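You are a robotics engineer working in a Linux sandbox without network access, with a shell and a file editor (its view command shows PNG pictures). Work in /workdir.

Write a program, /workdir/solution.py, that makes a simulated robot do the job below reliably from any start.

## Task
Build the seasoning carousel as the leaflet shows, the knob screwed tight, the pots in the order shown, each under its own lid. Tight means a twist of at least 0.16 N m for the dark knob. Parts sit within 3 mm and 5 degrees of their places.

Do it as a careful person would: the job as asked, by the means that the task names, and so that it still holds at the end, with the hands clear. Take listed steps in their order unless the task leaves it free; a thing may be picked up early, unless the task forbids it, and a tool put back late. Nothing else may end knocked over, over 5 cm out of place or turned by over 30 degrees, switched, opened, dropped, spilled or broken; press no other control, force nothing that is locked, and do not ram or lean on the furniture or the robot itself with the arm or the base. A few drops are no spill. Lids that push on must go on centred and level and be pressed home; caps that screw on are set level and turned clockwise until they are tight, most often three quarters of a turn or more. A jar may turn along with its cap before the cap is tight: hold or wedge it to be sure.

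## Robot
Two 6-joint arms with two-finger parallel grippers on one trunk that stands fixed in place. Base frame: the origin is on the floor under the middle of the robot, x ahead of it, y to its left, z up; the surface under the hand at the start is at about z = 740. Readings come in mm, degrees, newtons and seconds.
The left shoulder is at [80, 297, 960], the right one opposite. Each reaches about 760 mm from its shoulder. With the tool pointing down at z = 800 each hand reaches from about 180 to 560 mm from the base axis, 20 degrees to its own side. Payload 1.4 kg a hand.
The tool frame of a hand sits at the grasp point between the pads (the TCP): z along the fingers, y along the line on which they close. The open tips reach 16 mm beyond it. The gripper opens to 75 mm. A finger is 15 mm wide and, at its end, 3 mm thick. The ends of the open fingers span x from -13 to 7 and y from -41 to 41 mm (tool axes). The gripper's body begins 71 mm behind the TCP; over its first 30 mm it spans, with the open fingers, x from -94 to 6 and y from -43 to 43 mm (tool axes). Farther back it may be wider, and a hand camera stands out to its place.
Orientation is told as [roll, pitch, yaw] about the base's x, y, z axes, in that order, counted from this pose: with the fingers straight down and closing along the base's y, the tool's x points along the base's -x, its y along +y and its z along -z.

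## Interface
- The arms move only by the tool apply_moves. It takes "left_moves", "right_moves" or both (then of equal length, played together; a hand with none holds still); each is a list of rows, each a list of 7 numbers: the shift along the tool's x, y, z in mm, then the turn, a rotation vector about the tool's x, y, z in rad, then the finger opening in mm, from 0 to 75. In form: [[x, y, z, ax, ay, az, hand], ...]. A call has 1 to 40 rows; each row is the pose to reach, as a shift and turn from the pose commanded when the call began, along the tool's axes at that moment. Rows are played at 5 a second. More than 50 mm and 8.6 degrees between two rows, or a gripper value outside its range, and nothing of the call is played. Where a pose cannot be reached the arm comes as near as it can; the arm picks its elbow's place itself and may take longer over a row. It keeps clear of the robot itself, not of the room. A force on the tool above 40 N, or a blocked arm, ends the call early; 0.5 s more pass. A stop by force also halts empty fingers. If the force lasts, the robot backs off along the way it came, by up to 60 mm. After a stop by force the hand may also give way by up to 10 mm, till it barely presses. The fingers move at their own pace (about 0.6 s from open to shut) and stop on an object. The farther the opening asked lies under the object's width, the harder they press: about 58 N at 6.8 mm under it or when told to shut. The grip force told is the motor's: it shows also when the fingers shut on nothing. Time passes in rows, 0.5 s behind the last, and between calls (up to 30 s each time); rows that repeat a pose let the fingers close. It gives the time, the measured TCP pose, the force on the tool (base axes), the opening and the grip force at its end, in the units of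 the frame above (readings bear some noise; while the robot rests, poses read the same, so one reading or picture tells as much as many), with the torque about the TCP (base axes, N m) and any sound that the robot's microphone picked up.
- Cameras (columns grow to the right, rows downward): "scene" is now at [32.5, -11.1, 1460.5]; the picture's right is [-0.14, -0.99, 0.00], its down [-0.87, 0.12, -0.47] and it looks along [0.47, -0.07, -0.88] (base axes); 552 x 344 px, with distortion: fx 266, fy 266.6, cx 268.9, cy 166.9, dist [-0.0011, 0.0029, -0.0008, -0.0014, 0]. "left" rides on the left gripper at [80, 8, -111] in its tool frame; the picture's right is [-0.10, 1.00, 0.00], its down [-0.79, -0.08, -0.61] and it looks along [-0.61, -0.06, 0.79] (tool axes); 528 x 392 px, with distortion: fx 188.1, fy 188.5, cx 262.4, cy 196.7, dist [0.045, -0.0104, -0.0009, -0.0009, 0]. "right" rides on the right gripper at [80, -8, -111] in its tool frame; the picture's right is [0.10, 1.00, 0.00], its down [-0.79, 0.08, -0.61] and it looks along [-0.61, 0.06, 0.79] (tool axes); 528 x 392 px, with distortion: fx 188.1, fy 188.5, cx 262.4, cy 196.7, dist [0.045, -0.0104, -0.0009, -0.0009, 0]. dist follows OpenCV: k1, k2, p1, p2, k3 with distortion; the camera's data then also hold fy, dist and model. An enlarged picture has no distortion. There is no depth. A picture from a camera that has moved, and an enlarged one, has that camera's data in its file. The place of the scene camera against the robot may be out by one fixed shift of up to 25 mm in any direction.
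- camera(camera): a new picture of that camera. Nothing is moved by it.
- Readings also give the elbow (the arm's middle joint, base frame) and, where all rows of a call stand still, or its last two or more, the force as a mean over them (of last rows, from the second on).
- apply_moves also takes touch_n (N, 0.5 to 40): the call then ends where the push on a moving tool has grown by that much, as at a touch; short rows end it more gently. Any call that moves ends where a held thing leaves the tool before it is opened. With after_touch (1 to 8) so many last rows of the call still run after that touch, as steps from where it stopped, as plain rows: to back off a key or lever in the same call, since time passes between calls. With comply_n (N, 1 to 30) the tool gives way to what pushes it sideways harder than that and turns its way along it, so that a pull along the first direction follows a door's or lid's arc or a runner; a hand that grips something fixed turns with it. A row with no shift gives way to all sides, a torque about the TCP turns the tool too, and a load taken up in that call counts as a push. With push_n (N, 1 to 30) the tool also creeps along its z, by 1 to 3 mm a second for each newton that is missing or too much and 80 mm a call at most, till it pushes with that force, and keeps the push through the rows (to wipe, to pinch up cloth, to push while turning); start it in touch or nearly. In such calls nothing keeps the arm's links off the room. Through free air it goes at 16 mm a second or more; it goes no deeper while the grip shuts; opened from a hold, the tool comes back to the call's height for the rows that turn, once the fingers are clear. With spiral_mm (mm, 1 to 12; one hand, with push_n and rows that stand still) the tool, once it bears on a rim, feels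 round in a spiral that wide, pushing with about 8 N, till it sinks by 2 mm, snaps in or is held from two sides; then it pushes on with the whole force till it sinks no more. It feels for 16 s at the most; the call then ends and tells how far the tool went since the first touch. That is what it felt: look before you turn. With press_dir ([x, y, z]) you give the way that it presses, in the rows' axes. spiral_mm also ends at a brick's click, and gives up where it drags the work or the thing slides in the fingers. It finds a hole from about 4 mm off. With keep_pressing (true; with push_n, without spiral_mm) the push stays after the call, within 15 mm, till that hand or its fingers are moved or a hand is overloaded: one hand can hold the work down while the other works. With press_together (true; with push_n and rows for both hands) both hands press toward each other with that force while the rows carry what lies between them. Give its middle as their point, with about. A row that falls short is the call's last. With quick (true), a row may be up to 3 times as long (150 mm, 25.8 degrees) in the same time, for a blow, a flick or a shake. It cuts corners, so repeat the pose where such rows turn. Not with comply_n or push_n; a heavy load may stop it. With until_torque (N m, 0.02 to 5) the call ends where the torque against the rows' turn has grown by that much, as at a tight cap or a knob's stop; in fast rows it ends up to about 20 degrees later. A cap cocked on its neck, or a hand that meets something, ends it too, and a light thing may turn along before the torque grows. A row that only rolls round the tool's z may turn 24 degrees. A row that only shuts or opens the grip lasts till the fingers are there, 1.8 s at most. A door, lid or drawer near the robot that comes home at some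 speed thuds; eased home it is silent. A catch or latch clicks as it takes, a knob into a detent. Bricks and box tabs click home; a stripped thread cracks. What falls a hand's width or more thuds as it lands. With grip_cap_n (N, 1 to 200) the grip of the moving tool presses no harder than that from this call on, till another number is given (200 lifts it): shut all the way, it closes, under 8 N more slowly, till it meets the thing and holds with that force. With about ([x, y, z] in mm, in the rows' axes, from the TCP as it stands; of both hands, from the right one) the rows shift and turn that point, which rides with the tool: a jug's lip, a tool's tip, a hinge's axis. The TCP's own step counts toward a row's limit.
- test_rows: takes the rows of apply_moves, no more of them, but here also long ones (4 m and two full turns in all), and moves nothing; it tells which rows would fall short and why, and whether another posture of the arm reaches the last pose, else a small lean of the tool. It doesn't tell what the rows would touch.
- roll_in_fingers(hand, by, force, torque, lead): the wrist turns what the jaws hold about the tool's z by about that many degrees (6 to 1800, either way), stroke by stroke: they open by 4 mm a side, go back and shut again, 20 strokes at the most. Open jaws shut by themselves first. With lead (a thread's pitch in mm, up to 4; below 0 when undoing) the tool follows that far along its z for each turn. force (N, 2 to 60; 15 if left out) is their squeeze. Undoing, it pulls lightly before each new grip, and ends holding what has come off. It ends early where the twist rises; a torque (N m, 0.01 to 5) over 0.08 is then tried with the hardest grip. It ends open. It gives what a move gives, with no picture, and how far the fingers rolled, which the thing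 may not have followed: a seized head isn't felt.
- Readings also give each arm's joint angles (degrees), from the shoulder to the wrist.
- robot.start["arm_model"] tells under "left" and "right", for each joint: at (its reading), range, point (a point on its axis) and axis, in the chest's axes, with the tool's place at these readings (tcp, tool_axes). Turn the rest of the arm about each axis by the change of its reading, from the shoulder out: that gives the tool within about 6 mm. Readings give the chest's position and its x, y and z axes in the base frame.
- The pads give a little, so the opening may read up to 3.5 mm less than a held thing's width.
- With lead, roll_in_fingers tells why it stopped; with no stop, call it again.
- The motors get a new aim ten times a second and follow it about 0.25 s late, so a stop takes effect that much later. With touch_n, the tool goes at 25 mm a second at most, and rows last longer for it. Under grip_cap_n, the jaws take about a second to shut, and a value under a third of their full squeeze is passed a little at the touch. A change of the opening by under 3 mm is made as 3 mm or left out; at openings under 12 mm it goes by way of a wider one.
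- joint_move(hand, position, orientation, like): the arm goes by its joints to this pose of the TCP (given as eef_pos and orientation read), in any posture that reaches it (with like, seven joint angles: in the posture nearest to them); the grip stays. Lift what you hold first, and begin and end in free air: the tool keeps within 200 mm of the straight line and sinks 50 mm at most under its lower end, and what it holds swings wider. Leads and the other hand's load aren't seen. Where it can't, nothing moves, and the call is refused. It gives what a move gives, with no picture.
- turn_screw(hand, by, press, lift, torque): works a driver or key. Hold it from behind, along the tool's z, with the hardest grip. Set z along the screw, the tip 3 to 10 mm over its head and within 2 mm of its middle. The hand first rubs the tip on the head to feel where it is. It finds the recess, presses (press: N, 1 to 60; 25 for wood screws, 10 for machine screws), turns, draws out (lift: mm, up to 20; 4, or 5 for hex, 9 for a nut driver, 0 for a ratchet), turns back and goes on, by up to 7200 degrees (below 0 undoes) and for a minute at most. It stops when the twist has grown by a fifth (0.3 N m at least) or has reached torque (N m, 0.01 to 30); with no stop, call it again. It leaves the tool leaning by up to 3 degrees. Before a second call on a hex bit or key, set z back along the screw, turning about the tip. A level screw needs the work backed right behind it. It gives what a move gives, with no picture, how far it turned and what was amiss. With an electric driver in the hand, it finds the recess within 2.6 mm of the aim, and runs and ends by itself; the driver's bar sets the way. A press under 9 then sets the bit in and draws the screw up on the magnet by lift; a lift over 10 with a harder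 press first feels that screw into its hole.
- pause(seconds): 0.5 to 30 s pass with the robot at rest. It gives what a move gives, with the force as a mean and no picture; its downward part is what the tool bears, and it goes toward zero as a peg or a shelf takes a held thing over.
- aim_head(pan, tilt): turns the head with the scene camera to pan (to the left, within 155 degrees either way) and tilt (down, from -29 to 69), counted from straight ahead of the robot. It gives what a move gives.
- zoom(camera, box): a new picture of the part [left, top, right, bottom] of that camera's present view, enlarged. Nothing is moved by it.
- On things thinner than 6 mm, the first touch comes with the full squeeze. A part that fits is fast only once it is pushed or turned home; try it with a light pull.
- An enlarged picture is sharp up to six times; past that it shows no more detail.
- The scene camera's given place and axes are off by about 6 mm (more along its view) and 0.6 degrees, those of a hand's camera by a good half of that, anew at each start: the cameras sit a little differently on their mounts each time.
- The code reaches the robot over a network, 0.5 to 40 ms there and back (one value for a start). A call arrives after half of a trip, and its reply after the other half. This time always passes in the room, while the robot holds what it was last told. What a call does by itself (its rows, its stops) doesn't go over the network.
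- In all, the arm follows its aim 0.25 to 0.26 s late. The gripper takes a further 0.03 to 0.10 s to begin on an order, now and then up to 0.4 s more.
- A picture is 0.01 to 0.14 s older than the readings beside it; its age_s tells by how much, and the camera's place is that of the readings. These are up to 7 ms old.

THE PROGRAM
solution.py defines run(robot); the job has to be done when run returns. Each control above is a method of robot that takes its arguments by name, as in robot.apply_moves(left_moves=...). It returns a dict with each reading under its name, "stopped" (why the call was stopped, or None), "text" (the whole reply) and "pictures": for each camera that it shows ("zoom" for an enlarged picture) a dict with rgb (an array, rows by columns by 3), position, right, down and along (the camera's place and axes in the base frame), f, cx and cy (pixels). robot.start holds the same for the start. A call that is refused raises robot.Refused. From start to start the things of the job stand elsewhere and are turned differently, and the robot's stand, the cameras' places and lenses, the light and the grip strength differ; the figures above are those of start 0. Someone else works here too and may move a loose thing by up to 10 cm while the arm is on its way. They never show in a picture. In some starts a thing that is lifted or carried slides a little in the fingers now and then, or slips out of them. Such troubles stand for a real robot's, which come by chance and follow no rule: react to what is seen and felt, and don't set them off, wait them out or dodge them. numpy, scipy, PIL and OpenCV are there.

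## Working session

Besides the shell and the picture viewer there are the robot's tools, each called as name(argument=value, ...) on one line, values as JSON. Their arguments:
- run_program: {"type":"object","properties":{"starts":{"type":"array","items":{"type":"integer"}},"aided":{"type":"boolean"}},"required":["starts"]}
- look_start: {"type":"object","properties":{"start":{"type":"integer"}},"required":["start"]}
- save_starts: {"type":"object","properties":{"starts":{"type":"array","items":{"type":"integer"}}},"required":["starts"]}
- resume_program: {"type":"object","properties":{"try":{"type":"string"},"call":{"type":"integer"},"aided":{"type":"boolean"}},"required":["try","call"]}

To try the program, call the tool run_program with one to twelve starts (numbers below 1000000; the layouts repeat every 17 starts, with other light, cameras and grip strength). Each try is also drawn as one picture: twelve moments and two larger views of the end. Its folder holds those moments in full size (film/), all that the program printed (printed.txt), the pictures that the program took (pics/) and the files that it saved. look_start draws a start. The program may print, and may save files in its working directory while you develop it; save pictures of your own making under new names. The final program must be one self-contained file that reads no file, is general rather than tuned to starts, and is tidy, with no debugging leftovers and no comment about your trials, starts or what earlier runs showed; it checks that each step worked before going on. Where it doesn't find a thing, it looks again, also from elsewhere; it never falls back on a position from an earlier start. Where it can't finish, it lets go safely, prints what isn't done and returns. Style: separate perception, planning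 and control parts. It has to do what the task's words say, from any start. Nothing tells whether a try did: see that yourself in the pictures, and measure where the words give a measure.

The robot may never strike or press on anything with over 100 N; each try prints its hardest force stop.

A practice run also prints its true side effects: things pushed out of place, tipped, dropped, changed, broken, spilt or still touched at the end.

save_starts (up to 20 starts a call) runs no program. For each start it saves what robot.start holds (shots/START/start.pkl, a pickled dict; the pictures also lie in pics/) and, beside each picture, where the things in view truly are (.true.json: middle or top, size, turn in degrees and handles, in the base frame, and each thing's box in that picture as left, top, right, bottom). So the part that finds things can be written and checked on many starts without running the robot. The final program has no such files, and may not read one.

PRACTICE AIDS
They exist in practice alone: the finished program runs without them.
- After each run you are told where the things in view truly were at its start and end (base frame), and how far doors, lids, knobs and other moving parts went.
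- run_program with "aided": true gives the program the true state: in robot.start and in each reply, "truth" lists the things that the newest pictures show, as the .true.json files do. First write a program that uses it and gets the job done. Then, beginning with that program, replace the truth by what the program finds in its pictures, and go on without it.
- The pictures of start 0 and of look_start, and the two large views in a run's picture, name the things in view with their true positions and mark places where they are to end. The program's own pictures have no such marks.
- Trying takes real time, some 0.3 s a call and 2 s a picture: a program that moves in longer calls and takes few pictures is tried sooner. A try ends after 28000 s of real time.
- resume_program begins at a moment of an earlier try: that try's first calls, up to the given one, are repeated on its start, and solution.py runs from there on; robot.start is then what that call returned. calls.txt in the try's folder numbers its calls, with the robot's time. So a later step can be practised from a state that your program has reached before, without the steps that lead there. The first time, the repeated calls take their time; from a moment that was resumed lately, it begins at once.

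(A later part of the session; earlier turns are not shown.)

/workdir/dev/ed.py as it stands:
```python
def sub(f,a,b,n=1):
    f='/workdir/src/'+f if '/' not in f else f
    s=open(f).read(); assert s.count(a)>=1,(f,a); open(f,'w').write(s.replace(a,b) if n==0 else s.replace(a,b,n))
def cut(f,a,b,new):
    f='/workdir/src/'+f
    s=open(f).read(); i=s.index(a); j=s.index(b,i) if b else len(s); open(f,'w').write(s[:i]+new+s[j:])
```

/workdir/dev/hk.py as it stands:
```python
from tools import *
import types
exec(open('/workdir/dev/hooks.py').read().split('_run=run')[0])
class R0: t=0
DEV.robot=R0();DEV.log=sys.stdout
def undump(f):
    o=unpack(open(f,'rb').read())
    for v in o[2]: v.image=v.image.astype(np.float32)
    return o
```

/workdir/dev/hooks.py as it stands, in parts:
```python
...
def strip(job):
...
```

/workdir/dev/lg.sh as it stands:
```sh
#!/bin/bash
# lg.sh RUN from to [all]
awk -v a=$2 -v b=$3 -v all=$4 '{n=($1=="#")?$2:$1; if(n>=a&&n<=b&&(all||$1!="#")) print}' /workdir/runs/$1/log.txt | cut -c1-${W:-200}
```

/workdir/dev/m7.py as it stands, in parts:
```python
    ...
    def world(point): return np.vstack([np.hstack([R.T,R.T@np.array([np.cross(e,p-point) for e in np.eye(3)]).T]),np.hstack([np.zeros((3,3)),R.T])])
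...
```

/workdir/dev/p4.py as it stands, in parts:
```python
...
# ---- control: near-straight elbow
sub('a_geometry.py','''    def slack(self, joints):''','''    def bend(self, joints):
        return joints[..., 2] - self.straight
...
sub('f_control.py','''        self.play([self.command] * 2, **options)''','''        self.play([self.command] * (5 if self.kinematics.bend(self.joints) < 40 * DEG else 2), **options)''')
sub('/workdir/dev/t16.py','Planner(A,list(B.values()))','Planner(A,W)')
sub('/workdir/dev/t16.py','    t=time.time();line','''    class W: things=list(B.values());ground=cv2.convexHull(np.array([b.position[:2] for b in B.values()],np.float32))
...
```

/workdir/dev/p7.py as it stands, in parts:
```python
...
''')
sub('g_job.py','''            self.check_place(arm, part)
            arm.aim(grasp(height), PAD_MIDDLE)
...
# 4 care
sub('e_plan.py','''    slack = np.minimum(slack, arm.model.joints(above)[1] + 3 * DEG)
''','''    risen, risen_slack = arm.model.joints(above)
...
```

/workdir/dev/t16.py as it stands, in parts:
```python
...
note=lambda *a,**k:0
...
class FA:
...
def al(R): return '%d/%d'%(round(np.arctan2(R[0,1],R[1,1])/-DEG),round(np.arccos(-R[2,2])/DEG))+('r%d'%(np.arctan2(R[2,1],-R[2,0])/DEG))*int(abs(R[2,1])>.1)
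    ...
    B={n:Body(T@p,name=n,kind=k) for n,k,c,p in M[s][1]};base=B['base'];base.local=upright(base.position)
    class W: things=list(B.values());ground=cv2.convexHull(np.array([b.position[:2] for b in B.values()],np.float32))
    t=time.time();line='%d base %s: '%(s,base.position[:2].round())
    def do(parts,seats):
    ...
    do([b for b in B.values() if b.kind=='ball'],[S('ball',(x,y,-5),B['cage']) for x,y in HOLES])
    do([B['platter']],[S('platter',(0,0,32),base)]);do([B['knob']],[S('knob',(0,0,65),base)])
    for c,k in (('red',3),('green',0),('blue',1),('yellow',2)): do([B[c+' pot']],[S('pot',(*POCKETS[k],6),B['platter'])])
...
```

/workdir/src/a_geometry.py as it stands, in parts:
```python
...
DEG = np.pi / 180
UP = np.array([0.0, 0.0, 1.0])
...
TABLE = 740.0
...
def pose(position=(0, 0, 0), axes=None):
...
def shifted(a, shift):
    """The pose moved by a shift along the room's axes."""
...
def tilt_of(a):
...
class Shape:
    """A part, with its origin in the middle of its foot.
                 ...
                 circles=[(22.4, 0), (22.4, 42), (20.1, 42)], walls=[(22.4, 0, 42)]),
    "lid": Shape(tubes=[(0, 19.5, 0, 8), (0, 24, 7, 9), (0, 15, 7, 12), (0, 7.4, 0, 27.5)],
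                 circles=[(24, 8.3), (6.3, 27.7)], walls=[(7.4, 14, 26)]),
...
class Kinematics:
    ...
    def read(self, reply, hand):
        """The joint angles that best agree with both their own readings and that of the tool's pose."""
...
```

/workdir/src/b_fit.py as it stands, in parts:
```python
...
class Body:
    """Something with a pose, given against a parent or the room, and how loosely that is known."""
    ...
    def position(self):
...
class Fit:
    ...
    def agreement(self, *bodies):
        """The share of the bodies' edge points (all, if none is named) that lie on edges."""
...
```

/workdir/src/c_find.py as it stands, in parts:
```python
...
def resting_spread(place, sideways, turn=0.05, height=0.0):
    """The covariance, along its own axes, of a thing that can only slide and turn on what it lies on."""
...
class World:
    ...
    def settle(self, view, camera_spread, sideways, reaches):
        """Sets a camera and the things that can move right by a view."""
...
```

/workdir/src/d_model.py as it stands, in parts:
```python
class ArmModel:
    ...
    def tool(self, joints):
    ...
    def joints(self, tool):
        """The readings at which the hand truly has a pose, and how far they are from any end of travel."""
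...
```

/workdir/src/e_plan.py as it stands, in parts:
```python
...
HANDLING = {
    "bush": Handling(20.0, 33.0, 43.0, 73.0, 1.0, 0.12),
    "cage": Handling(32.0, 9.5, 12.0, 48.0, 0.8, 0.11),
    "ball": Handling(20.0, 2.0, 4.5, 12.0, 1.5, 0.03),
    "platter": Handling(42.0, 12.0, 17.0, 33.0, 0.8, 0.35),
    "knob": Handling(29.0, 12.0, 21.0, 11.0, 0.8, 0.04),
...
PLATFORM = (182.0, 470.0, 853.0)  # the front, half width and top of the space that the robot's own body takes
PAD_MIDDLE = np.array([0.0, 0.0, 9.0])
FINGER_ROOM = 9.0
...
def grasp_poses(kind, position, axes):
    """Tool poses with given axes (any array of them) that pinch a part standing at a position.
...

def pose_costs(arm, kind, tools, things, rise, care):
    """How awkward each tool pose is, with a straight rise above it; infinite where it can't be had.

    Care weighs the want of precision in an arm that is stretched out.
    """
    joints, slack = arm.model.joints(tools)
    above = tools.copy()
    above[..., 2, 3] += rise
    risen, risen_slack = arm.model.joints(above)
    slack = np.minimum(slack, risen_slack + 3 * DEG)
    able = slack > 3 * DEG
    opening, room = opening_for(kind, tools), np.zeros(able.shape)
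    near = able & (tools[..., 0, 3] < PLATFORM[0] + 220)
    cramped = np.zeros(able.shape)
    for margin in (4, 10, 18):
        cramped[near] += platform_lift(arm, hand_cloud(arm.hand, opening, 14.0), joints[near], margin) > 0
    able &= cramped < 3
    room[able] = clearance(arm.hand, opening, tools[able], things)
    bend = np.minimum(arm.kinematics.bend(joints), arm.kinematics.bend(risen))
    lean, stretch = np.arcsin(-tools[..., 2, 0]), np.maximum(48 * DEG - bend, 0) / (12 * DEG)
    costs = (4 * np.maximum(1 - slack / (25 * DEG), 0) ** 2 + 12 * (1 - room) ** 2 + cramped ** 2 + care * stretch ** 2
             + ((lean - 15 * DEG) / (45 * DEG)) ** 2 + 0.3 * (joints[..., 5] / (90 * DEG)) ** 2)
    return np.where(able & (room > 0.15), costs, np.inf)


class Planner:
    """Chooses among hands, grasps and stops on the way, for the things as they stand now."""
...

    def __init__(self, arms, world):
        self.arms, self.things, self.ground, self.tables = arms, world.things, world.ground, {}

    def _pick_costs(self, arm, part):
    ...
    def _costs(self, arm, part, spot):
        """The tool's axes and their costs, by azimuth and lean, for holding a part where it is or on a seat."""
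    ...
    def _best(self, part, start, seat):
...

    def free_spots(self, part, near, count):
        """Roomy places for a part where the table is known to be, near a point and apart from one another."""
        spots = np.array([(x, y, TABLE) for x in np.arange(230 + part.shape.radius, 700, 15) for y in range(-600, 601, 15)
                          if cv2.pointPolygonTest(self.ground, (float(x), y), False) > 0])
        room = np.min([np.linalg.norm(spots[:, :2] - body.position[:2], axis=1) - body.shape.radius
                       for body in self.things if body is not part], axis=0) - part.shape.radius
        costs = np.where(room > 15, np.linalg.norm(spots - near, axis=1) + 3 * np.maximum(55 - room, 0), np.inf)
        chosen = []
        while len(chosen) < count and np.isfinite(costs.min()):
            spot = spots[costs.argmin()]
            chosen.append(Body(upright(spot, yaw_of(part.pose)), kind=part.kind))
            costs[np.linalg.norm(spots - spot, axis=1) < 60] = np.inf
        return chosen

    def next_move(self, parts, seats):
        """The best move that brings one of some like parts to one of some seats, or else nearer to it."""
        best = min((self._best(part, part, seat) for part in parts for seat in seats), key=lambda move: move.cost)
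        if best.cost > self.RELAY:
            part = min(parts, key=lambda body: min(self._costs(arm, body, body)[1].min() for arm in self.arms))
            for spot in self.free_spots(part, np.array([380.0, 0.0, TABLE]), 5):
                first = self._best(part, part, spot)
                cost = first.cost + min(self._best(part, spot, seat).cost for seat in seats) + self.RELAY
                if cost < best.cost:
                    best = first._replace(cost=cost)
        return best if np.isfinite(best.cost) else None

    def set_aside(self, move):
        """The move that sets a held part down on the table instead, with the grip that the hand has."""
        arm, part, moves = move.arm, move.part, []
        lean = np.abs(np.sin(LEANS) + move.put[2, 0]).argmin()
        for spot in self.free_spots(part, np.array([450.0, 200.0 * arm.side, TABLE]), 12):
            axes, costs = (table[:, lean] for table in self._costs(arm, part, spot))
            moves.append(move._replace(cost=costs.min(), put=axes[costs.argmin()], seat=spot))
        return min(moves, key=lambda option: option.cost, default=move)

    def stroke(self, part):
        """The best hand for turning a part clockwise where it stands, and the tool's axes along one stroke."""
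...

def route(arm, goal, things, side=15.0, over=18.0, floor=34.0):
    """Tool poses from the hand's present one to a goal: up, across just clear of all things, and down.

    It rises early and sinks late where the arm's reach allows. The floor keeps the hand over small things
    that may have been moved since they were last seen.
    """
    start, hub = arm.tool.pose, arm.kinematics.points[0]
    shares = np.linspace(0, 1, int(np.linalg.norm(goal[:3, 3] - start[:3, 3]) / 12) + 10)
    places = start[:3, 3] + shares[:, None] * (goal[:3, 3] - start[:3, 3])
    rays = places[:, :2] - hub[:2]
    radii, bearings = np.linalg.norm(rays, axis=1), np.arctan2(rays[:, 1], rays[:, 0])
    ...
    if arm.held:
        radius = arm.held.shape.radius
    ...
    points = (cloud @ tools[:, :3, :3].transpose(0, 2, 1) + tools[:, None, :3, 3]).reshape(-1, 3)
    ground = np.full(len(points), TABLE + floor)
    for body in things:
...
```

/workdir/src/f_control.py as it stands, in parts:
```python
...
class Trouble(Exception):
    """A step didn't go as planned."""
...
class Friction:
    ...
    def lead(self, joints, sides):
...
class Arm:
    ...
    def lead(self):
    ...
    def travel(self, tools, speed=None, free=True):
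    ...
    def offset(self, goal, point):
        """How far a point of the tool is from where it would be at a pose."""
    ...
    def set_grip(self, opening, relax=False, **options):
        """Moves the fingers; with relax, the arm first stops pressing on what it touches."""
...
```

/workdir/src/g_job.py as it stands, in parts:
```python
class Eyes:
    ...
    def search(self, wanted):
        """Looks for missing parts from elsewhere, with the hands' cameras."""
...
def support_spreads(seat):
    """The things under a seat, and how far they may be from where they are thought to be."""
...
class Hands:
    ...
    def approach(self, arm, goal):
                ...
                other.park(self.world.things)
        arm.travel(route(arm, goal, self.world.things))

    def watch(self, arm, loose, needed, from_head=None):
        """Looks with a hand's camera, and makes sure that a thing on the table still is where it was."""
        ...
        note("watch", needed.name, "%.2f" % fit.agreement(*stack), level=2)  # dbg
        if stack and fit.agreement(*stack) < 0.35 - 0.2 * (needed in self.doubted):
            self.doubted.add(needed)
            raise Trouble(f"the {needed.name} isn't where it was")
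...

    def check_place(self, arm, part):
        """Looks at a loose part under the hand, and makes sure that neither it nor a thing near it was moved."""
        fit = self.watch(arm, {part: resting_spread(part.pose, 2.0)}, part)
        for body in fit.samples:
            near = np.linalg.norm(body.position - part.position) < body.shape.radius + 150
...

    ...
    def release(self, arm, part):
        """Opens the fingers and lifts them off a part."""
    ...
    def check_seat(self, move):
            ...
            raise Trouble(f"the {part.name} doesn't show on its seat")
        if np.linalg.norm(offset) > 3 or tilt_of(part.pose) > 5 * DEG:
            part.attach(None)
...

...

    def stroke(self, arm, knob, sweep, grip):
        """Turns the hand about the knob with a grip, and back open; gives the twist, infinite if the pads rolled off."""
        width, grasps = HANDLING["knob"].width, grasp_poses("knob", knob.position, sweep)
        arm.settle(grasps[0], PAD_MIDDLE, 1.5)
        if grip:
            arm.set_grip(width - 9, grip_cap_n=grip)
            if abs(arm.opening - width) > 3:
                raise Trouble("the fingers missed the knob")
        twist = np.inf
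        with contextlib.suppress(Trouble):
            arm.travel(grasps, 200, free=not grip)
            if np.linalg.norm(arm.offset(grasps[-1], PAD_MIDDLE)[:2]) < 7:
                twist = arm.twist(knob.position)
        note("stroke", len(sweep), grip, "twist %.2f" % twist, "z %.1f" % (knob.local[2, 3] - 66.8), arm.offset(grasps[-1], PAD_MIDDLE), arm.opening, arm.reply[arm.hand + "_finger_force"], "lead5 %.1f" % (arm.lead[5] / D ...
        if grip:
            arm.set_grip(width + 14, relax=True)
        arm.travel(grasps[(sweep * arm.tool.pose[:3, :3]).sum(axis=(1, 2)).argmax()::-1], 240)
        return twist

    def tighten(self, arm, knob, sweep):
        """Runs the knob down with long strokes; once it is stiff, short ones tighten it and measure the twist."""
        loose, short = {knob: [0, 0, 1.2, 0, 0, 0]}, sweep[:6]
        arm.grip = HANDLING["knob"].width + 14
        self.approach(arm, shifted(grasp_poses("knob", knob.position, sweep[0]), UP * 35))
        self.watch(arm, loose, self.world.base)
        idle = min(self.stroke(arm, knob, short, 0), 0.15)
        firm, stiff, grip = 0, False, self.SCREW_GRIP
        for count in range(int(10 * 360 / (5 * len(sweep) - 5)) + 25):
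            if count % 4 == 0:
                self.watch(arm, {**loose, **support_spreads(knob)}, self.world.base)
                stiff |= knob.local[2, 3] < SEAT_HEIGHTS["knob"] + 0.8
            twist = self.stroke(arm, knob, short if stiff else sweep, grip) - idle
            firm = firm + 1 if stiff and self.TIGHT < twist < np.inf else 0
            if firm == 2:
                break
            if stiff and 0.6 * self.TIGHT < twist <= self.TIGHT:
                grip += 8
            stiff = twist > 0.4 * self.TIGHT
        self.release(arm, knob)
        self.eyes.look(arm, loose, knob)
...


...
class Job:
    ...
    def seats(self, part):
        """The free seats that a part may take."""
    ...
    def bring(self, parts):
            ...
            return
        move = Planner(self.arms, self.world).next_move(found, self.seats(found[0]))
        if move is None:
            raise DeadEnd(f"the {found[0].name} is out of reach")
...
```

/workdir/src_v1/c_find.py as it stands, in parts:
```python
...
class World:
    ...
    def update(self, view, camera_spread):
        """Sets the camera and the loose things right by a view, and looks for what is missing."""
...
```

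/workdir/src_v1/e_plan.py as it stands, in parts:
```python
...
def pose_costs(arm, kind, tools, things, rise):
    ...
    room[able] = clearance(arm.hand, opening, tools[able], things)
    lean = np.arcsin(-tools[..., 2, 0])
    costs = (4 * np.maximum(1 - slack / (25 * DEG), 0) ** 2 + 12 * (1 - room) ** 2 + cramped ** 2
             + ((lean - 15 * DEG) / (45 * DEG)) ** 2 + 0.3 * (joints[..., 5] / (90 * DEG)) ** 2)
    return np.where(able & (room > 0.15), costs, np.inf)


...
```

```bash
cd /workdir; cat > dev/p8.py <<'EOF'
from ed import *
# A: head close-up at picks; judge only what shows
sub('g_job.py','''        if stack and fit.agreement(*stack) < 0.35 - 0.2 * (needed in self.doubted):
''','''        shows = sum(fit.samples.get(body, 0) for body in stack) >= 10
        if shows and fit.agreement(*stack) < 0.35 - 0.2 * (needed in self.doubted):
''')
sub('g_job.py','''        fit = self.watch(arm, {part: resting_spread(part.pose, 2.0)}, part)
''','''        fit = self.watch(arm, {part: resting_spread(part.pose, 1.5)}, part, None if part.shape.sphere else part)
''')
# C
sub('e_plan.py','''    lean, stretch = np.arcsin(-tools[..., 2, 0]), np.maximum(48 * DEG - bend, 0) / (12 * DEG)
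    costs = (4 * np.maximum(1 - slack / (25 * DEG), 0) ** 2 + 12 * (1 - room) ** 2 + cramped ** 2 + care * stretch ** 2
             + ((lean - 15 * DEG) / (45 * DEG)) ** 2 + 0.3 * (joints[..., 5] / (90 * DEG)) ** 2)
''','''    lean = np.arcsin(-tools[..., 2, 0])
    costs = (4 * shortfall(slack, 25 * DEG) + 16 * care * shortfall(bend, 48 * DEG) + 25 * shortfall(bend, 30 * DEG)
             + 12 * shortfall(room, 1) + cramped ** 2
             + ((lean - 15 * DEG) / (45 * DEG)) ** 2 + 0.3 * (joints[..., 5] / (90 * DEG)) ** 2)
''')
sub('e_plan.py','''def pose_costs(''','''def shortfall(value, wanted):
    return np.maximum(1 - value / wanted, 0) ** 2


def pose_costs(''')
sub('g_job.py','''        arm.travel(route(arm, goal, self.world.things))
''','''        arm.travel(route(arm, goal, self.world.things, 15, 30 if arm.held else 18))
''')
sub('e_plan.py','def route(arm, goal, things, side=15.0, over=18.0, floor=34.0):','def route(arm, goal, things, side, over):')
sub('e_plan.py','TABLE + floor)','FLOOR)')
sub('e_plan.py','''    It rises early and sinks late where the arm's reach allows. The floor keeps the hand over small things
    that may have been moved since they were last seen.
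''','''    It keeps a margin to their sides and one over their tops, and rises early and sinks late where the reach allows.
''')
sub('e_plan.py','PAD_MIDDLE = np','FLOOR = TABLE + 34  # a hand on its way stays over small things that may have been moved since they were seen\nPAD_MIDDLE = np')
# D
sub('g_job.py','if np.linalg.norm(offset) > 3 or tilt_of(part.pose) > 5 * DEG:','if np.linalg.norm(offset * (0.7, 0.7, 1)) > 3 or tilt_of(part.pose) > 5 * DEG:')
cut('g_job.py','    def stroke(self, arm, knob, sweep, grip):','        self.release(arm, knob)','''    def stroke(self, arm, knob, sweep, grip):
        """Turns the hand about the knob with a grip, and back open; gives the twist, infinite if the pads rolled off."""
        width, grasps = HANDLING["knob"].width, grasp_poses("knob", knob.position, sweep)
        arm.settle(grasps[0], PAD_MIDDLE, 1.5)
        arm.set_grip(width - 9, grip_cap_n=grip)
        if abs(arm.opening - width) > 3:
            raise Trouble("the fingers missed the knob")
        twist = np.inf
        with contextlib.suppress(Trouble):
            arm.travel(grasps, 200, free=False)
            if np.linalg.norm(arm.offset(grasps[-1], PAD_MIDDLE)[:2]) < 7:
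                twist = arm.twist(knob.position)
        note("stroke", len(sweep), grip, "twist %.2f" % twist, "z %.1f" % (knob.local[2, 3] - 66.8), arm.offset(grasps[-1], PAD_MIDDLE), arm.opening, arm.reply[arm.hand + "_finger_force"], "lead5 %.1f" % (arm.lead[5] / DEG))  # dbg
        arm.set_grip(width + 14, relax=True)
        arm.travel(grasps[(sweep * arm.tool.pose[:3, :3]).sum(axis=(1, 2)).argmax()::-1], 240)
        return twist

    def tighten(self, arm, knob, sweep):
        """Runs the knob down with long strokes; once it is stiff, short ones tighten it and measure the twist.

        What the first strokes feel, while the knob still runs free, is the arm's own friction.
        """
        loose, short = {knob: [0, 0, 1.2, 0, 0, 0]}, sweep[:6]
        arm.grip = HANDLING["knob"].width + 14
        self.approach(arm, shifted(grasp_poses("knob", knob.position, sweep[0]), UP * 35))
        self.watch(arm, loose, self.world.base)
        felt, firm, stiff, grip = [], 0, False, self.SCREW_GRIP
        for count in range(int(10 * 360 / (5 * len(sweep) - 5)) + 25):
            if count % 4 == 3:
                self.watch(arm, {**loose, **support_spreads(knob)}, self.world.base)
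            felt.append(self.stroke(arm, knob, short if stiff else sweep, grip))
            twist = felt[-1] - min(np.median(felt[:8]), 0.15)
            firm = firm + 1 if stiff and self.TIGHT < twist < np.inf else 0
            if firm == 2:
                break
            if stiff and 0.5 * self.TIGHT < twist <= self.TIGHT:
                grip = min(grip + 8, 60)
            stiff = twist > 0.45 * self.TIGHT
''')
# B: look-ahead
sub('a_geometry.py','''    "lid": Shape(''','''    "carousel": Shape(tubes=[(0, 105, 0, 41), (0, 90, 0, 101)]),
    "lid": Shape(''')
sub('e_plan.py','''    def __init__(self, arms, world):
        self.arms, self.things, self.ground, self.tables = arms, world.things, world.ground, {}
''','''    def __init__(self, arms, world, things=None):
        self.arms, self.world, self.things, self.tables = arms, world, things or world.things, {}
        self.carousel = Body(world.base.pose, kind="carousel")
''')
sub('e_plan.py','cv2.pointPolygonTest(self.ground,','cv2.pointPolygonTest(self.world.ground,')
sub('e_plan.py','''        room = np.min([np.linalg.norm(spots[:, :2] - body.position[:2], axis=1) - body.shape.radius
                       for body in self.things if body is not part], axis=0) - part.shape.radius
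''','''        room = np.min([np.linalg.norm(spots[:, :2] - body.position[:2], axis=1) - body.shape.radius
                       for body in [*self.things, self.carousel] if body is not part], axis=0) - part.shape.radius
''')
sub('e_plan.py','''            part = min(parts, key=lambda body: min(self._costs(arm, body, body)[1].min() for arm in self.arms))
''','''            part = min(parts, key=self._ease)
''')
sub('e_plan.py','''    def free_spots(''','''    def _ease(self, part, spot=None):
        """The cost of the best grasp of a part, where it is or on another spot."""
        return min(self._costs(arm, part, spot or part)[1].min() for arm in self.arms)

    def free_spots(''')
sub('e_plan.py','''    def set_aside(''','''    def clearing(self, parts):
        """A move that takes one of some parts away from where the finished carousel would shut it in, if need be."""
        for part in parts:
            if np.linalg.norm(part.position - self.carousel.position) < 300:
                later = Planner(self.arms, self.world, [part, self.carousel])
                loss = later._ease(part) - Planner(self.arms, self.world, [part])._ease(part)
                note("loss", part.name, "%.1f" % loss, level=2)  # dbg
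                if loss > self.RELAY / 2:
                    moves = [self._best(part, part, spot) for spot in self.free_spots(part, MIDDLE, 8)]
                    move = min(moves, key=lambda move: move.cost + 2 * later._ease(part, move.seat), default=None)
                    if move and move.cost < later._ease(part) + 1:
                        return move
        return None

    def set_aside(''')
sub('e_plan.py','self.free_spots(part, np.array([380.0, 0.0, TABLE]), 5)','self.free_spots(part, MIDDLE, 5)')
sub('e_plan.py','PAD_MIDDLE = np','MIDDLE = np.array([380.0, 0.0, TABLE])  # both hands reach this well\nPAD_MIDDLE = np')
sub('g_job.py','''        move = Planner(self.arms, self.world).next_move(found, self.seats(found[0]))
''','''        world, planner, move = self.world, Planner(self.arms, self.world), None
        if world.platter in parts:
            move = planner.clearing([body for body in world.loose if body.kind in ("knob", "pot", "lid")])
        move = move or planner.next_move(found, self.seats(found[0]))
''')
EOF
cd dev && python p8.py && cd .. && python - <<'EOF'
s=open('/workdir/dev/t16.py').read()
s=s.replace("class W: things=list(B.values());","class W: base=B['base'];things=list(B.values());")
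s=s.replace("    do([B['platter']]","""    note=lambda *a,**k:(a[0]=='loss' and float(a[2])>.3 and globals().update(line=line+' [%s %s]'%a[1:]))
    for k in range(4):
        m=Planner(A,W).clearing([b for b in B.values() if b.kind in('knob','pot','lid')])
        if not m: break
        line+=' CLEAR %s %s c%.1f %s>%s %s|'%(m.part.name,m.arm.hand[0],m.cost,al(m.pick),al(m.put),m.seat.position[:2]);m.part.local=m.seat.local
    do([B['platter']]""")
open('/workdir/dev/t16.py','w').write(s)
EOF
export OMP_NUM_THREADS=1; (python dev/t16.py 17 18 19 20 21 22 23 24 25 > /tmp/a.txt 2>&1 &) ; python dev/t16.py 26 27 28 29 30 31 32 33 > /tmp/b.txt 2>&1; sleep 35; cat /tmp/a.txt /tmp/b.txt | cut -c1-700
```

```text
17 base [505.  50.]:  17s
18 base [505.  -0.]:  ball 6 l c5.2 0/51>-70/42 b24>52 | red lid l c3.0 -40/57>-20/57 b33>76 | 21s
19 base [555. -50.]:  ball 3 l c3.2 0/27>-40/15 b53>92 R | platter r c3.7 30/57>29/57 b31>95 | 21s
20 base [ 505. -100.]:  ball 8 l c4.2 -20/51>-50/15 b39>68 R | 20s
21 base [505.  50.]:  20s
22 base [505.  -0.]:  18s
23 base [ 505. -200.]:  cage l c3.8 -30/54>-50/54 b33>47 | ball 2 l c9.1 7/54r-27>-50/15 b31>96 R | 22s
24 base [ 505. -200.]:  ball 3 l c3.1 -10/27>-50/15 b51>79 R | CLEAR green lid r c6.3 40/57>60/57 [299. 120.]| 27s
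25 base [505.  -0.]:  21s
26 base [505.   0.]:  17s
27 base [ 505. -200.]:  ball 3 l c3.5 -20/45>-50/15 b50>79 R | red lid r c3.4 -10/0>60/0 b133>58 R | 20s
28 base [505.  -0.]:  bush l c4.7 -30/66>-30/66 b29>107 | 24s
29 base [505.   0.]:  CLEAR knob l c3.6 -40/57>-50/57 [364.5 -75. ]| 27s
30 base [505. 200.]:  ball 8 l c3.2 100/0>-10/21 b74>59 | green lid r c3.2 10/18>40/18 b51>75 R | 21s
31 base [ 505. -100.]:  cage l c7.5 -40/54>-40/54 b22>77 | 18s
32 base [505. 100.]:  CLEAR red lid l c0.6 -20/39>-50/39 [ 404. -120.]| 26s
33 base [505. 200.]:  ball 8 l c9.8 -42/57r36>-10/21 b24>59 | red lid l c3.0 -30/57>-20/57 b34>105 | 25s
```

```bash
cd /workdir; grep -l "left the tool\|slipped out" runs/*/log.txt; grep -h "left the tool\|slipped out" runs/*/log.txt | cut -c1-160; for d in runs/02[36]* runs/03[14]*; do echo -n "$(basename $d): "; python - $d <<'EOF'
import sys,re,numpy as np
L=[l for l in open(sys.argv[1]+'/log.txt') if not l.startswith('#')]
out=[]
for i,l in enumerate(L):
    if l[12:].startswith('align 24'):
        m=re.search(r'\| ([a-z][a-z 0-9]*?) \d\.\d\d \[([^\]]*)\]',L[i-1])
        if m:
            v=np.array(m[2].split(),float)
            if np.linalg.norm(v[:3])>4: out.append('%s %.0f'%(m[1],np.linalg.norm(v[:3])))
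print(out,[l[12:60].strip() for l in L if "isn't where" in l][:3])
EOF
done
```

```text
runs/015_start18/log.txt
runs/020_start35/log.txt
runs/023_start41/log.txt
runs/023_start43/log.txt
  65  101.3 stopped stopped in row 6 (left hand): the held thing left the tool; the commanded pose is now the measured one time_s: 101.3
  66  102.1 TROUBLE the left arm was stopped (stopped in row 6 (left hand): the held thing left the tool; the commanded pose is now the measured one)
<run_path>.Trouble: the left arm was stopped (stopped in row 6 (left hand): the held thing left the tool; the commanded pose is now the measured one)
 503  825.9 stopped stopped in row 16 (left hand): the held thing left the tool; the commanded pose is now the measured one time_s: 825.9
 504  826.6 TROUBLE the left arm was stopped (stopped in row 16 (left hand): the held thing left the tool; the commanded pose is now the measured one)
 495  826.4 stopped stopped in row 15 (right hand): the held thing left the tool; the commanded pose is now the measured one time_s: 826.4
 496  827.6 TROUBLE the right arm was stopped (stopped in row 15 (right hand): the held thing left the tool; the commanded pose is now the measured one)
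 520  877.6 stopped stopped in row 20 (right hand): the held thing left the tool; the commanded pose is now the measured one time_s: 877.6
 521  878.4 TROUBLE the right arm was stopped (stopped in row 20 (right hand): the held thing left the tool; the commanded pose is now the measured one)
 558  962.9 stopped stopped in row 20 (right hand): the held thing left the tool; the commanded pose is now the measured one time_s: 962.9
 559  963.7 TROUBLE the right arm was stopped (stopped in row 20 (right hand): the held thing left the tool; the commanded pose is now the measured one)
 595 1046.5 stopped stopped in row 16 (right hand): the held thing left the tool; the commanded pose is now the measured one time_s: 1046.5
 596 1047.3 TROUBLE the right arm was stopped (stopped in row 16 (right hand): the held thing left the tool; the commanded pose is now the measured one)
 549  864.2 stopped stopped in row 18 (left hand): the held thing left the tool; the commanded pose is now the measured one time_s: 864.2
 550  864.9 TROUBLE the left arm was stopped (stopped in row 18 (left hand): the held thing left the tool; the commanded pose is now the measured one)
023_start40: ['ball 1 5'] []
023_start41: ['cage 8'] ["TROUBLE the platter isn't where it was"]
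023_start42: [] ["TROUBLE the bush isn't where it was"]
023_start43: ['green pot 8', 'blue pot 4'] []
026_start44: [] ["TROUBLE the green lid isn't where it was"]
026_start45: [] []
026_start46: [] []
026_start47: ['green lid 11'] ["TROUBLE the yellow pot isn't where it was"]
026_start48: ['cage 5'] ["TROUBLE the green lid isn't where it was"]
026_start58: ['cage 10', 'cage 5'] []
031_start50: [] []
031_start51: ['green pot 6', 'green lid 5'] []
031_start52: [] []
031_start53: [] []
031_start54: [] []
031_start75: ['cage 7'] []
034_start49: [] ["TROUBLE the red lid isn't where it was", "TROUBLE the red lid isn't where it was", "TROUBLE the red lid isn't where it was"]
034_start55: ['green lid 6', 'blue lid 5', 'yellow lid 10'] []
034_start56: ['yellow pot 5'] []
034_start57: ['green lid 4', 'blue lid 8'] ["TROUBLE the bush isn't where it was"]
034_start65: ['cage 6'] ["TROUBLE the ball 8 isn't where it was"]
034_start92: ['cage 10', 'cage 7', 'knob 5', 'green lid 4'] ["TROUBLE the yellow pot isn't where it was"]
```

```bash
cd /workdir; dev/lg.sh 015_start18 55 66 | cut -c1-200 | tail -5; echo; dev/lg.sh 023_start41 485 497 1| cut -c1-170 | grep -v "watch\|look"; echo;  dev/lg.sh 023_start43 540 550 1| cut -c1-170 | grep -v "watch\|look"; echo; dev/lg.sh 020_start35 495 504 1| cut -c1-170 | grep -v "watch\|look"
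```

```text
  63   97.4 grasp off [-0.02 -0.35  0.81]
  64   99.0 width 30.7 55.8
  65  101.3 stopped stopped in row 6 (left hand): the held thing left the tool; the commanded pose is now the measured one time_s: 101.3
  66  102.1 TROUBLE the left arm was stopped (stopped in row 6 (left hand): the held thing left the tool; the commanded pose is now the measured one)
  66  102.1 Traceback (most recent call last):

#   486  804.0 follow right 19 miss [ 0.15  0.12 -0.3   0.2   0.07 -0.14] sides [ 1.  1. -1.  1. -1. -1.] lead [ 0.24  1.03 -0.98  0.94 -0.49 -0.7 ] F [-6.0, -2.2, -0.1]
#   488  805.8 follow right 4 miss [-0.02  0.13 -0.24  0.01 -0.14 -0.27] sides [ 0.6  1.  -1.   1.  -1.  -1. ] lead [ 0.12  1.11 -1.07  0.93 -0.64 -0.94] F [-4.8, -1.5, -
#   490  812.3 follow right 22 miss [ 0.03 -0.57  0.89 -0.08 -0.17  1.37] sides [-1.  1. -1.  1.  1.  1.] lead [-0.13  0.47 -0.02  0.78  0.24  1.73] F [-0.1, -0.8, 1.0]
 490  812.3 stroke 16 twist 0.21 z 0.8 [ 3.08 -0.89 -0.77] 28.9 34.7 F [-0.1, -0.8, 1.0] lead5 1.7 []
#   493  821.2 follow right 19 miss [ 0.1  -0.46  0.45 -0.5   0.18  0.53] sides [ 1.  1. -1.  1. -1. -1.] lead [ 0.31  0.57 -0.46  0.37 -0.39 -0.25] F [-5.6, -0.9, -0.5]
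 495  826.4 stopped stopped in row 15 (right hand): the held thing left the tool; the commanded pose is now the measured one time_s: 826.4
 496  827.6 TROUBLE the right arm was stopped (stopped in row 15 (right hand): the held thing left the tool; the commanded pose is now the measured one)
#   497  831.8 follow right 18 miss [-0.15 -0.66  0.22  0.24 -0.22 -0.08] sides [-1.  1. -1.  1. -1. -1.] lead [-0.24 -0.34 -0.5   0.8  -0.63 -0.46] F [-0.1, 2.1, -2.7]

#   541  845.0 follow left 3 miss [-0.07 -0.09  0.24 -0.05  0.15  0.29] sides [ 1.    1.   -1.    0.69  1.    1.  ] lead [ 0.21  0.93 -0.74  0.76  0.68  0.96] F [-3.2, 4.
#   543  850.3 follow left 18 miss [-0.17 -0.45  0.64  0.65 -0.14 -1.82] sides [-1.  1. -1.  1. -1. -1.] lead [-0.58  0.54 -0.28  1.63 -0.55 -2.26] F [-13.8, 2.4, -0.3]
 543  850.3 stroke 20 twist 0.67 z 0.0 [ 2.25 -3.05 -0.15] 28.7 50.8 F [-13.8, 2.4, -0.3] lead5 -2.3 []
#   546  857.7 follow left 15 miss [ 0.16  0.35 -0.6   0.32  0.2   0.18] sides [ 1.  1. -1.  1.  1.  1.] lead [ 0.38  1.33 -1.51  1.3   0.81  0.98] F [-5.0, 5.7, 0.3]
#   547  858.8 follow left 3 miss [-0.03  0.06 -0.22 -0.   -0.06 -0.08] sides [ 1.  1. -1.  1.  1.  1.] lead [ 0.33  1.23 -1.36  1.29  0.75  0.9 ] F [-4.1, 6.0, -0.3]
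 549  864.2 stopped stopped in row 18 (left hand): the held thing left the tool; the commanded pose is now the measured one time_s: 864.2
 550  864.9 TROUBLE the left arm was stopped (stopped in row 18 (left hand): the held thing left the tool; the commanded pose is now the measured one)

#   496  807.3 follow left 4 miss [-0.01  0.26 -0.66  0.62 -0.03  0.01] sides [ 1.    1.   -0.04  0.12  1.    1.  ] lead [ 0.31  1.12 -0.67  0.71  0.61  0.66] F [-3.3, 3.
#   498  812.5 follow left 18 miss [-0.4  -0.58  0.55  1.77  0.01 -3.85] sides [-1.  1. -1.  1. -1. -1.] lead [-0.64  0.37  0.06  2.3  -0.32 -4.05] F [-8.2, 1.3, 0.6]
 498  812.5 stroke 20 twist 0.79 z 0.4 [ 2.3  -7.41 -0.92] 28.6 50.3 F [-8.2, 1.3, 0.6] lead5 -4.1 []
#   501  820.4 follow left 16 miss [-0.08  0.1  -0.63  0.63 -0.22 -0.33] sides [ 1.  1. -1.  1.  1.  1.] lead [ 0.21  1.05 -1.12  1.15  0.42  0.33] F [-6.8, 6.1, -0.9]
 503  825.9 stopped stopped in row 16 (left hand): the held thing left the tool; the commanded pose is now the measured one time_s: 825.9
 504  826.6 TROUBLE the left arm was stopped (stopped in row 16 (left hand): the held thing left the tool; the commanded pose is now the measured one)
```

```bash
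cd /workdir; python - <<'EOF'
import sys,re,glob,numpy as np
for d in sorted(glob.glob('runs/02[36]*')+glob.glob('runs/03[14]*')):
    L=[l for l in open(d+'/log.txt') if not l.startswith('#')]
    for i,l in enumerate(L):
        if l[12:].startswith('MOVE'): mv=' '.join(l[12:].split('[')[0].split()[-2:])
        if l[12:].startswith('align'):
            m=re.search(r'\| ([a-z][a-z 0-9]*?) (\d\.\d\d) \[([^\]]*)\]',L[i-1])
            if m:
                v=np.array(m[3].split(),float)
                if np.linalg.norm(v[:3])>4 or np.linalg.norm(v[3:5])>6: print(d[5:],l[:4],l[12:20],m[1],m[2],v.round(0),mv)
EOF
```

```text
023_start40  189 align 24 ball 1 0.25 [-5. -0. -1. -0.  1. -0.] -10/15 -40/48
023_start41   96 align 24 cage 0.80 [ 1. -6. -6.  1. -0. -0.] -20/54 -50/54
023_start43  593 align 24 green pot 0.97 [ 4. -2. -7.  1.  1.  0.] -40/57 -40/57
023_start43  640 align 24 blue pot 0.75 [ 1.  1. -4.  2. -0. -0.] 80/24 40/24
026_start47  602 align 24 green lid 0.62 [  1.  -3. -10.   1.   1.  -0.] -40/57 0/57
026_start48   90 align 24 cage 0.81 [-1. -1. -4.  0.  0. -0.] -40/54 -40/54
026_start58  121 align 24 cage 0.66 [ 7. -5. -4.  1. -1.  1.] -20/57 -30/57
026_start58  132 align 13 cage 0.67 [11. 11. -4.  1. -0.  5.] -20/57 -30/57
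026_start58  184 align 24 cage 0.81 [-4. -3.  0. -0.  0. -0.] 10/54 -40/54
031_start51  525 align 24 green pot 0.95 [ 1.  3. -5.  0. -0.  0.] 40/42 40/42
031_start51  622 align 24 green lid 0.56 [-3.  0.  4.  3.  2. -0.] -60/33 -20/33
031_start75   88 align 24 cage 0.68 [ 2. -4. -5.  1.  1.  2.] -20/54 -50/54
034_start55  631 align 24 green lid 0.88 [ 1. -5. -1. -2. -2. -0.] -50/33 -20/33
034_start55  690 align 24 blue lid 0.94 [ 1. -5. -1. -2. -2. -0.] -50/18 -30/18
034_start55  722 align 24 yellow lid 0.93 [ 5. -9. -1. -3. -3. -0.] -50/27 -40/27
034_start56  661 align 24 yellow pot 0.75 [ 5.  1. -2. -1. -3.  0.] -10/48 30/48
034_start57  588 align 24 green lid 0.86 [ 4.  0. -1.  1. -3. -0.] 20/33 10/33
034_start57  651 align 24 blue lid 0.90 [ 7. -4.  0. -2. -4. -0.] -20/45 20/45
034_start65   83 align 24 cage 0.77 [-2. -3.  5. -1.  0. -0.] -40/54 -40/54
034_start65   90 align 13 cage 0.83 [ 0. -0. -5. -0.  0.  0.] -40/54 -40/54
034_start92   90 align 24 cage 0.66 [ 6. -8. -2. -0. -0.  1.] -20/54 -50/54
034_start92  120 align 24 cage 0.78 [-1. -3. -6.  0.  1.  2.] -20/57 -40/57
034_start92  385 align 24 knob 0.87 [-1.  2. -5.  0. -0.  0.] 30/18 10/18
034_start92  673 align 24 green lid 0.71 [ 4.  0. -2. -1. -3.  0.] -20/57 10/57
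```

```bash
cd /workdir; dev/lg.sh 034_start55 708 742 | grep -v "verify\|watch\|hole\|stops so" | cut -c1-230; cat dev/crop.py; python dev/crop.py 034_start55 'yellow lid' 713 716 722 722:1 727 727:1
```

```text
 708 1032.7 look 0.84 1118 |  2.19 [ 0.78 -0.55  1.52  0.07  0.02  0.09] | blue lid 0.91 [-0.03 -1.05  0.64 -0.07  0.39 -0.14] | blue pot 0.79 [ 0.39 -0.29  0.21  0.04  0.08 -0.14] | platter 0.83 [ 0.
 708 1032.7 seated blue lid [-0.16 -1.21  0.43] tilt 0.4
 708 1032.7 MOVE yellow lid left cost 0.1 -50/27 -40/27 [ 363.17 -127.63  740.  ] -> [466.58   3.67 813.44]
 710 1036.7 look 0.77 152 |  2.59 [-1.37 -0.6  -1.14  0.03 -0.02  0.23] | yellow lid 0.84 [-0.07  1.57 -0.   -0.    0.   -0.  ]
 712 1038.6 look 0.73 143 |  1.55 [ 0.29 -0.24  0.71  0.09  0.03  0.02] | yellow lid 0.81 [-0.   -0.18  0.   -0.   -0.   -0.  ]
 718 1046.7 grasp off [-0.93  1.49 -2.85]
 719 1047.9 width 13.5 48.9 [ 0.82 -1.45 -0.89]
 722 1050.8 look 0.80 910 |  1.51 [-0.25 -1.39 -0.21  0.14 -0.03  0.05] | yellow lid 0.93 [ 5.37 -8.84 -1.11 -2.98 -2.74 -0.09] | yellow pot 0.81 [ 0.49 -0.33 -0.28  0.18 -0.17  0.37] | platter 0.77 [
 722 1050.8 align 24 [ 7.17 -5.77 -3.77] tilt 4.8
 727 1055.9 look 0.81 889 |  0.93 [-0.02 -0.85 -0.08  0.1  -0.01  0.07] | yellow lid 0.86 [-0.64 -0.58  0.27 -0.11 -0.06 -0.09] | yellow pot 0.79 [-0.02 -0.05 -0.12  0.09 -0.11 -0.  ] | platter 0.79 [
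 727 1055.9 align 13 [ 0.05 -0.42 -0.75] tilt 9.0
 732 1060.6 look 0.79 855 |  1.83 [ 0.7  -0.99  0.62  0.05  0.05  0.13] | yellow lid 0.84 [-0.97 -0.41 -1.11  0.06  0.01 -0.14] | yellow pot 0.78 [ 0.13 -0.09  0.07 -0.   -0.05  0.1 ] | platter 0.78 [
 732 1060.6 align 5 [-1.1  -0.01  0.2 ] tilt 9.1
 733 1063.0 dipped [ 0.95  1.87 -1.03] [-1.1, -0.3, 1.3]
 734 1064.6 forward [ 0.64 -2.66  2.35] [-6.2, 5.2, -0.6]
 735 1066.5 lower to -2.0: 0.3 [ 1.89 -0.57] [3.8, -4.2, -0.2]
 740 1069.9 look 0.81 799 |  1.80 [ 0.66 -1.33  0.56  0.09 -0.01  0.07] | yellow lid 0.95 [-0.11 -1.28  0.19 -0.44  0.21  0.51] | yellow pot 0.72 [ 0.03 -0.24 -0.08  0.05 -0.07  0.51] | platter 0.79 [
 740 1069.9 seated yellow lid [-0.01 -1.04  0.26] tilt 0.5
from hk import *
# crop.py RUN name call[:viewindex]...
run,name=sys.argv[1:3];ims=[]
for a in sys.argv[3:]:
    c,*k=a.split(':');job,arm,views,loose=undump('runs/%s/d_%04d.bin'%(run,int(c)));w=job.world
    if arm: fit=Fit(views,w.things,{arm.tool:arm.model.spread(arm.joints),**loose},reaches=(12,9,6,4,3,2,2))
    v=views[int(k[0]) if k else 0];b=[b for b in w.things if b.name==name][0]
    mid=apply(b.pose,UP*b.shape.height/2);r=(max(b.shape.radius,b.shape.height/2)+14)/v.mm_per_pixel(mid);p=v.pixels(mid);s=200/r
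    M=np.array([[s,0,200-s*p[0]],[0,s,200-s*p[1]]])
    im=cv2.warpAffine((255*(v.image/255.)**.6).astype(np.uint8)[...,::-1],M,(400,400),flags=cv2.INTER_CUBIC);ims.append(im.copy())
    for o in w.things:
        P,_=visible_outline(v,o,w.things,2.5)
        for x,y in v.pixels(P)@M[:,:2].T+M[:,2]: cv2.circle(im,(int(x*16),int(y*16)),20,(255,0,255) if o is b else (255,255,0),-1,cv2.LINE_AA,4)
    cv2.putText(im,a,(5,18),0,.6,(0,255,255),2);ims.append(im)
mosaic(ims,4,'pics/a.png')Traceback (most recent call last):
  File "/workdir/dev/crop.py", line 5, in <module>
    c,*k=a.split(':');job,arm,views,loose=undump('runs/%s/d_%04d.bin'%(run,int(c)));w=job.world
                                          ~~~~~~^^^^^^^^^^^^^^^^^^^^^^^^^^^^^^^^^^^
  File "/workdir/dev/hk.py", line 7, in undump
    o=unpack(open(f,'rb').read())
             ~~~~^^^^^^^^
FileNotFoundError: [Errno 2] No such file or directory: 'runs/034_start55/d_0713.bin'
```

View /workdir/pics/a.png

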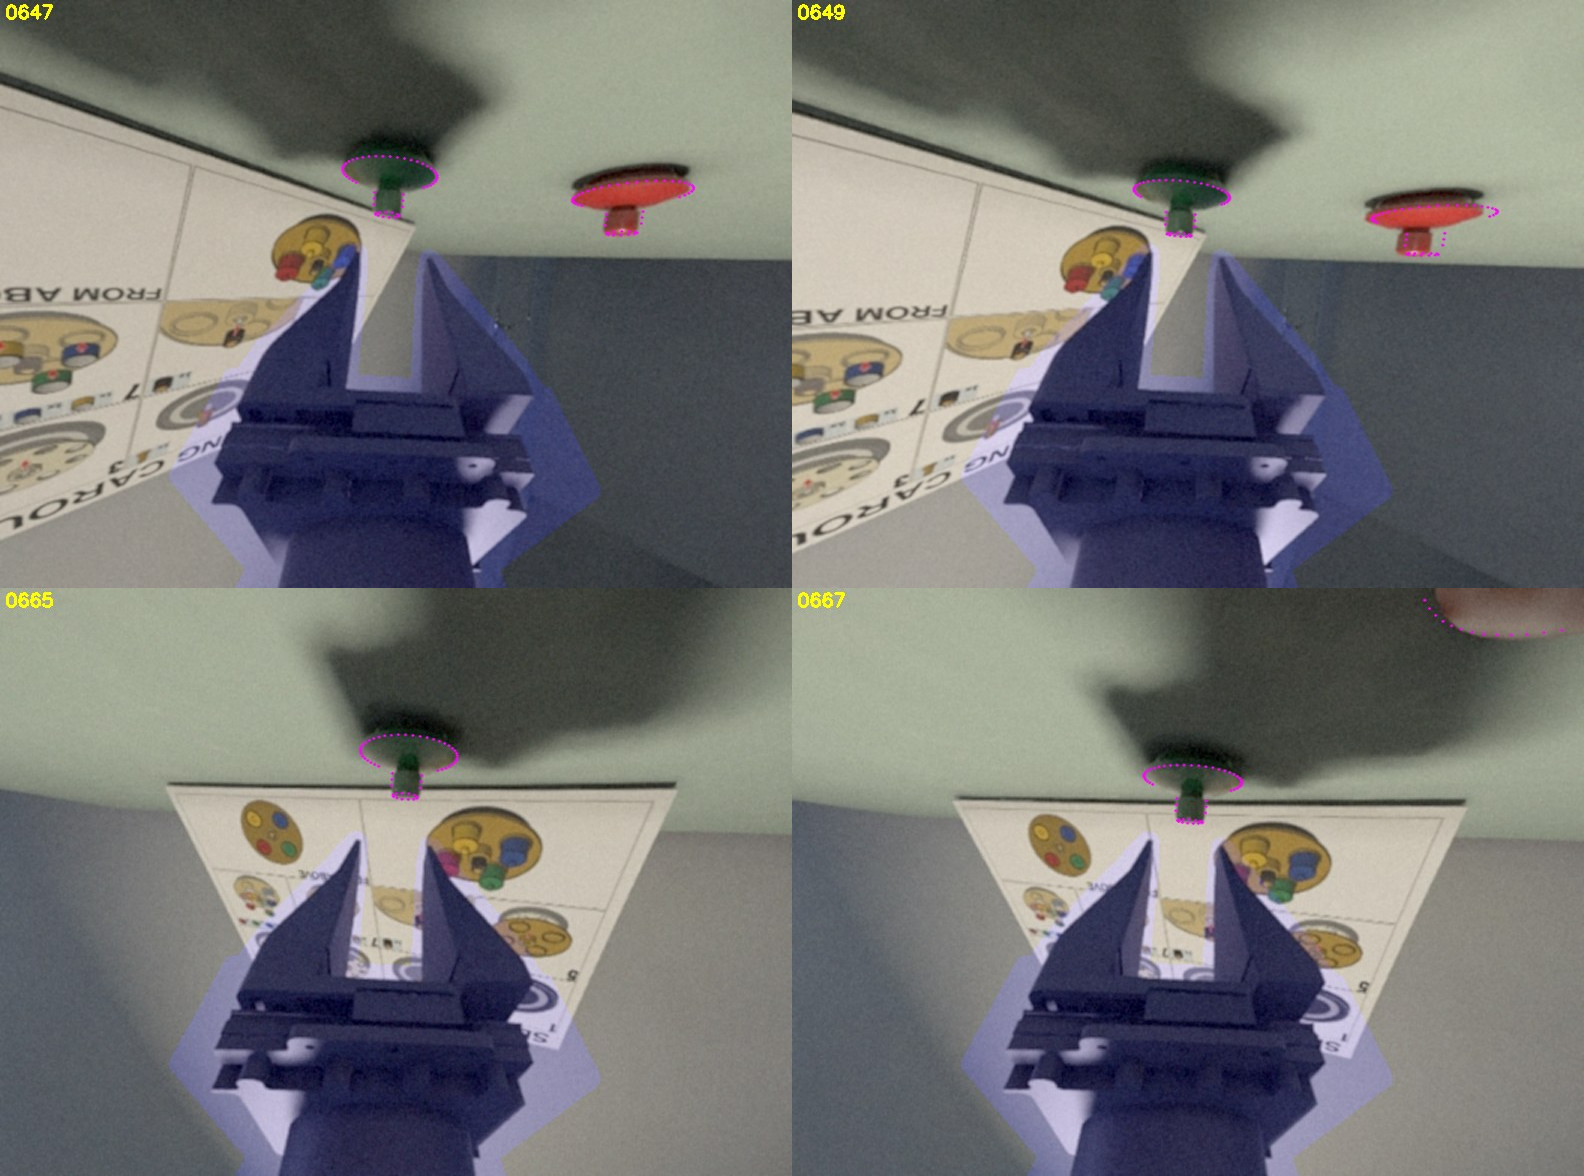

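```bash
cd /workdir; python dev/crop.py 034_start55 'yellow lid' 712 722 722:1 727:1; dev/lg.sh 034_start55 712 720 1 | cut -c1-200
```

```text
 712 1038.6 look 0.73 143 |  1.55 [ 0.29 -0.24  0.71  0.09  0.03  0.02] | yellow lid 0.81 [-0.   -0.18  0.   -0.   -0.   -0.  ]
#   712 1038.6 watch yellow lid 0.81
#   713 1040.2 follow left 4 miss [ 0.02  0.15  0.23  0.38  0.13 -0.23] sides [ 0.55  1.   -0.85 -1.    1.    1.  ] lead [ 0.29  0.74  0.31 -0.33  0.83  0.56] F [-1.4, 1.4, 2.5]
#   714 1041.5 follow left 4 miss [-0.03 -0.19  0.11 -0.33 -0.27  0.11] sides [ 0.59  1.   -0.43  1.    1.   -1.  ] lead [ 0.25  0.44  0.42 -0.11  0.56 -0.1 ] F [-3.1, 3.7, 1.5]
#   715 1042.9 follow left 4 miss [ 0.03 -0.08 -0.32 -0.31 -0.12 -0.24] sides [ 0.49  0.87  1.   -1.    0.61  1.  ] lead [ 0.28  0.36  0.75 -0.97  0.44  0.53] F [-0.1, -0.1, 0.1]
#   716 1044.2 follow left 4 miss [-0.12 -0.   -0.2  -0.18 -0.16 -0.17] sides [ 0.57  0.81  0.57 -1.   -1.   -1.  ] lead [ 0.16  0.36  0.55 -0.9  -0.4  -0.36] F [-0.2, -0.3, 2.6]
#   717 1045.6 follow left 4 miss [ 0.07  0.   -0.01 -0.41  0.11 -0.21] sides [ 0.22  0.8   0.17 -1.   -1.   -1.  ] lead [ 0.22  0.36  0.54 -1.16 -0.29 -0.47] F [-2.8, 2.6, 2.3]
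#   718 1046.7 follow left 3 miss [ 0.    0.    0.   -0.43  0.    0.  ] sides [ 0.39  0.81  0.15 -1.   -0.92 -1.  ] lead [ 0.21  0.36  0.53 -1.24 -0.29 -0.47] F [-1.2, 1.8, 2.0]
 718 1046.7 grasp off [-0.93  1.49 -2.85]
 719 1047.9 width 13.5 48.9 [ 0.82 -1.45 -0.89]
#   720 1050.8 follow left 12 miss [ 0.25 -0.09 -0.15  0.36  0.03 -0.05] sides [-1.  1. -1.  1. -1. -1.] lead [-0.02  0.43 -0.26  0.27 -0.31 -0.38] F [-5.2, 3.6, -1.2]
```

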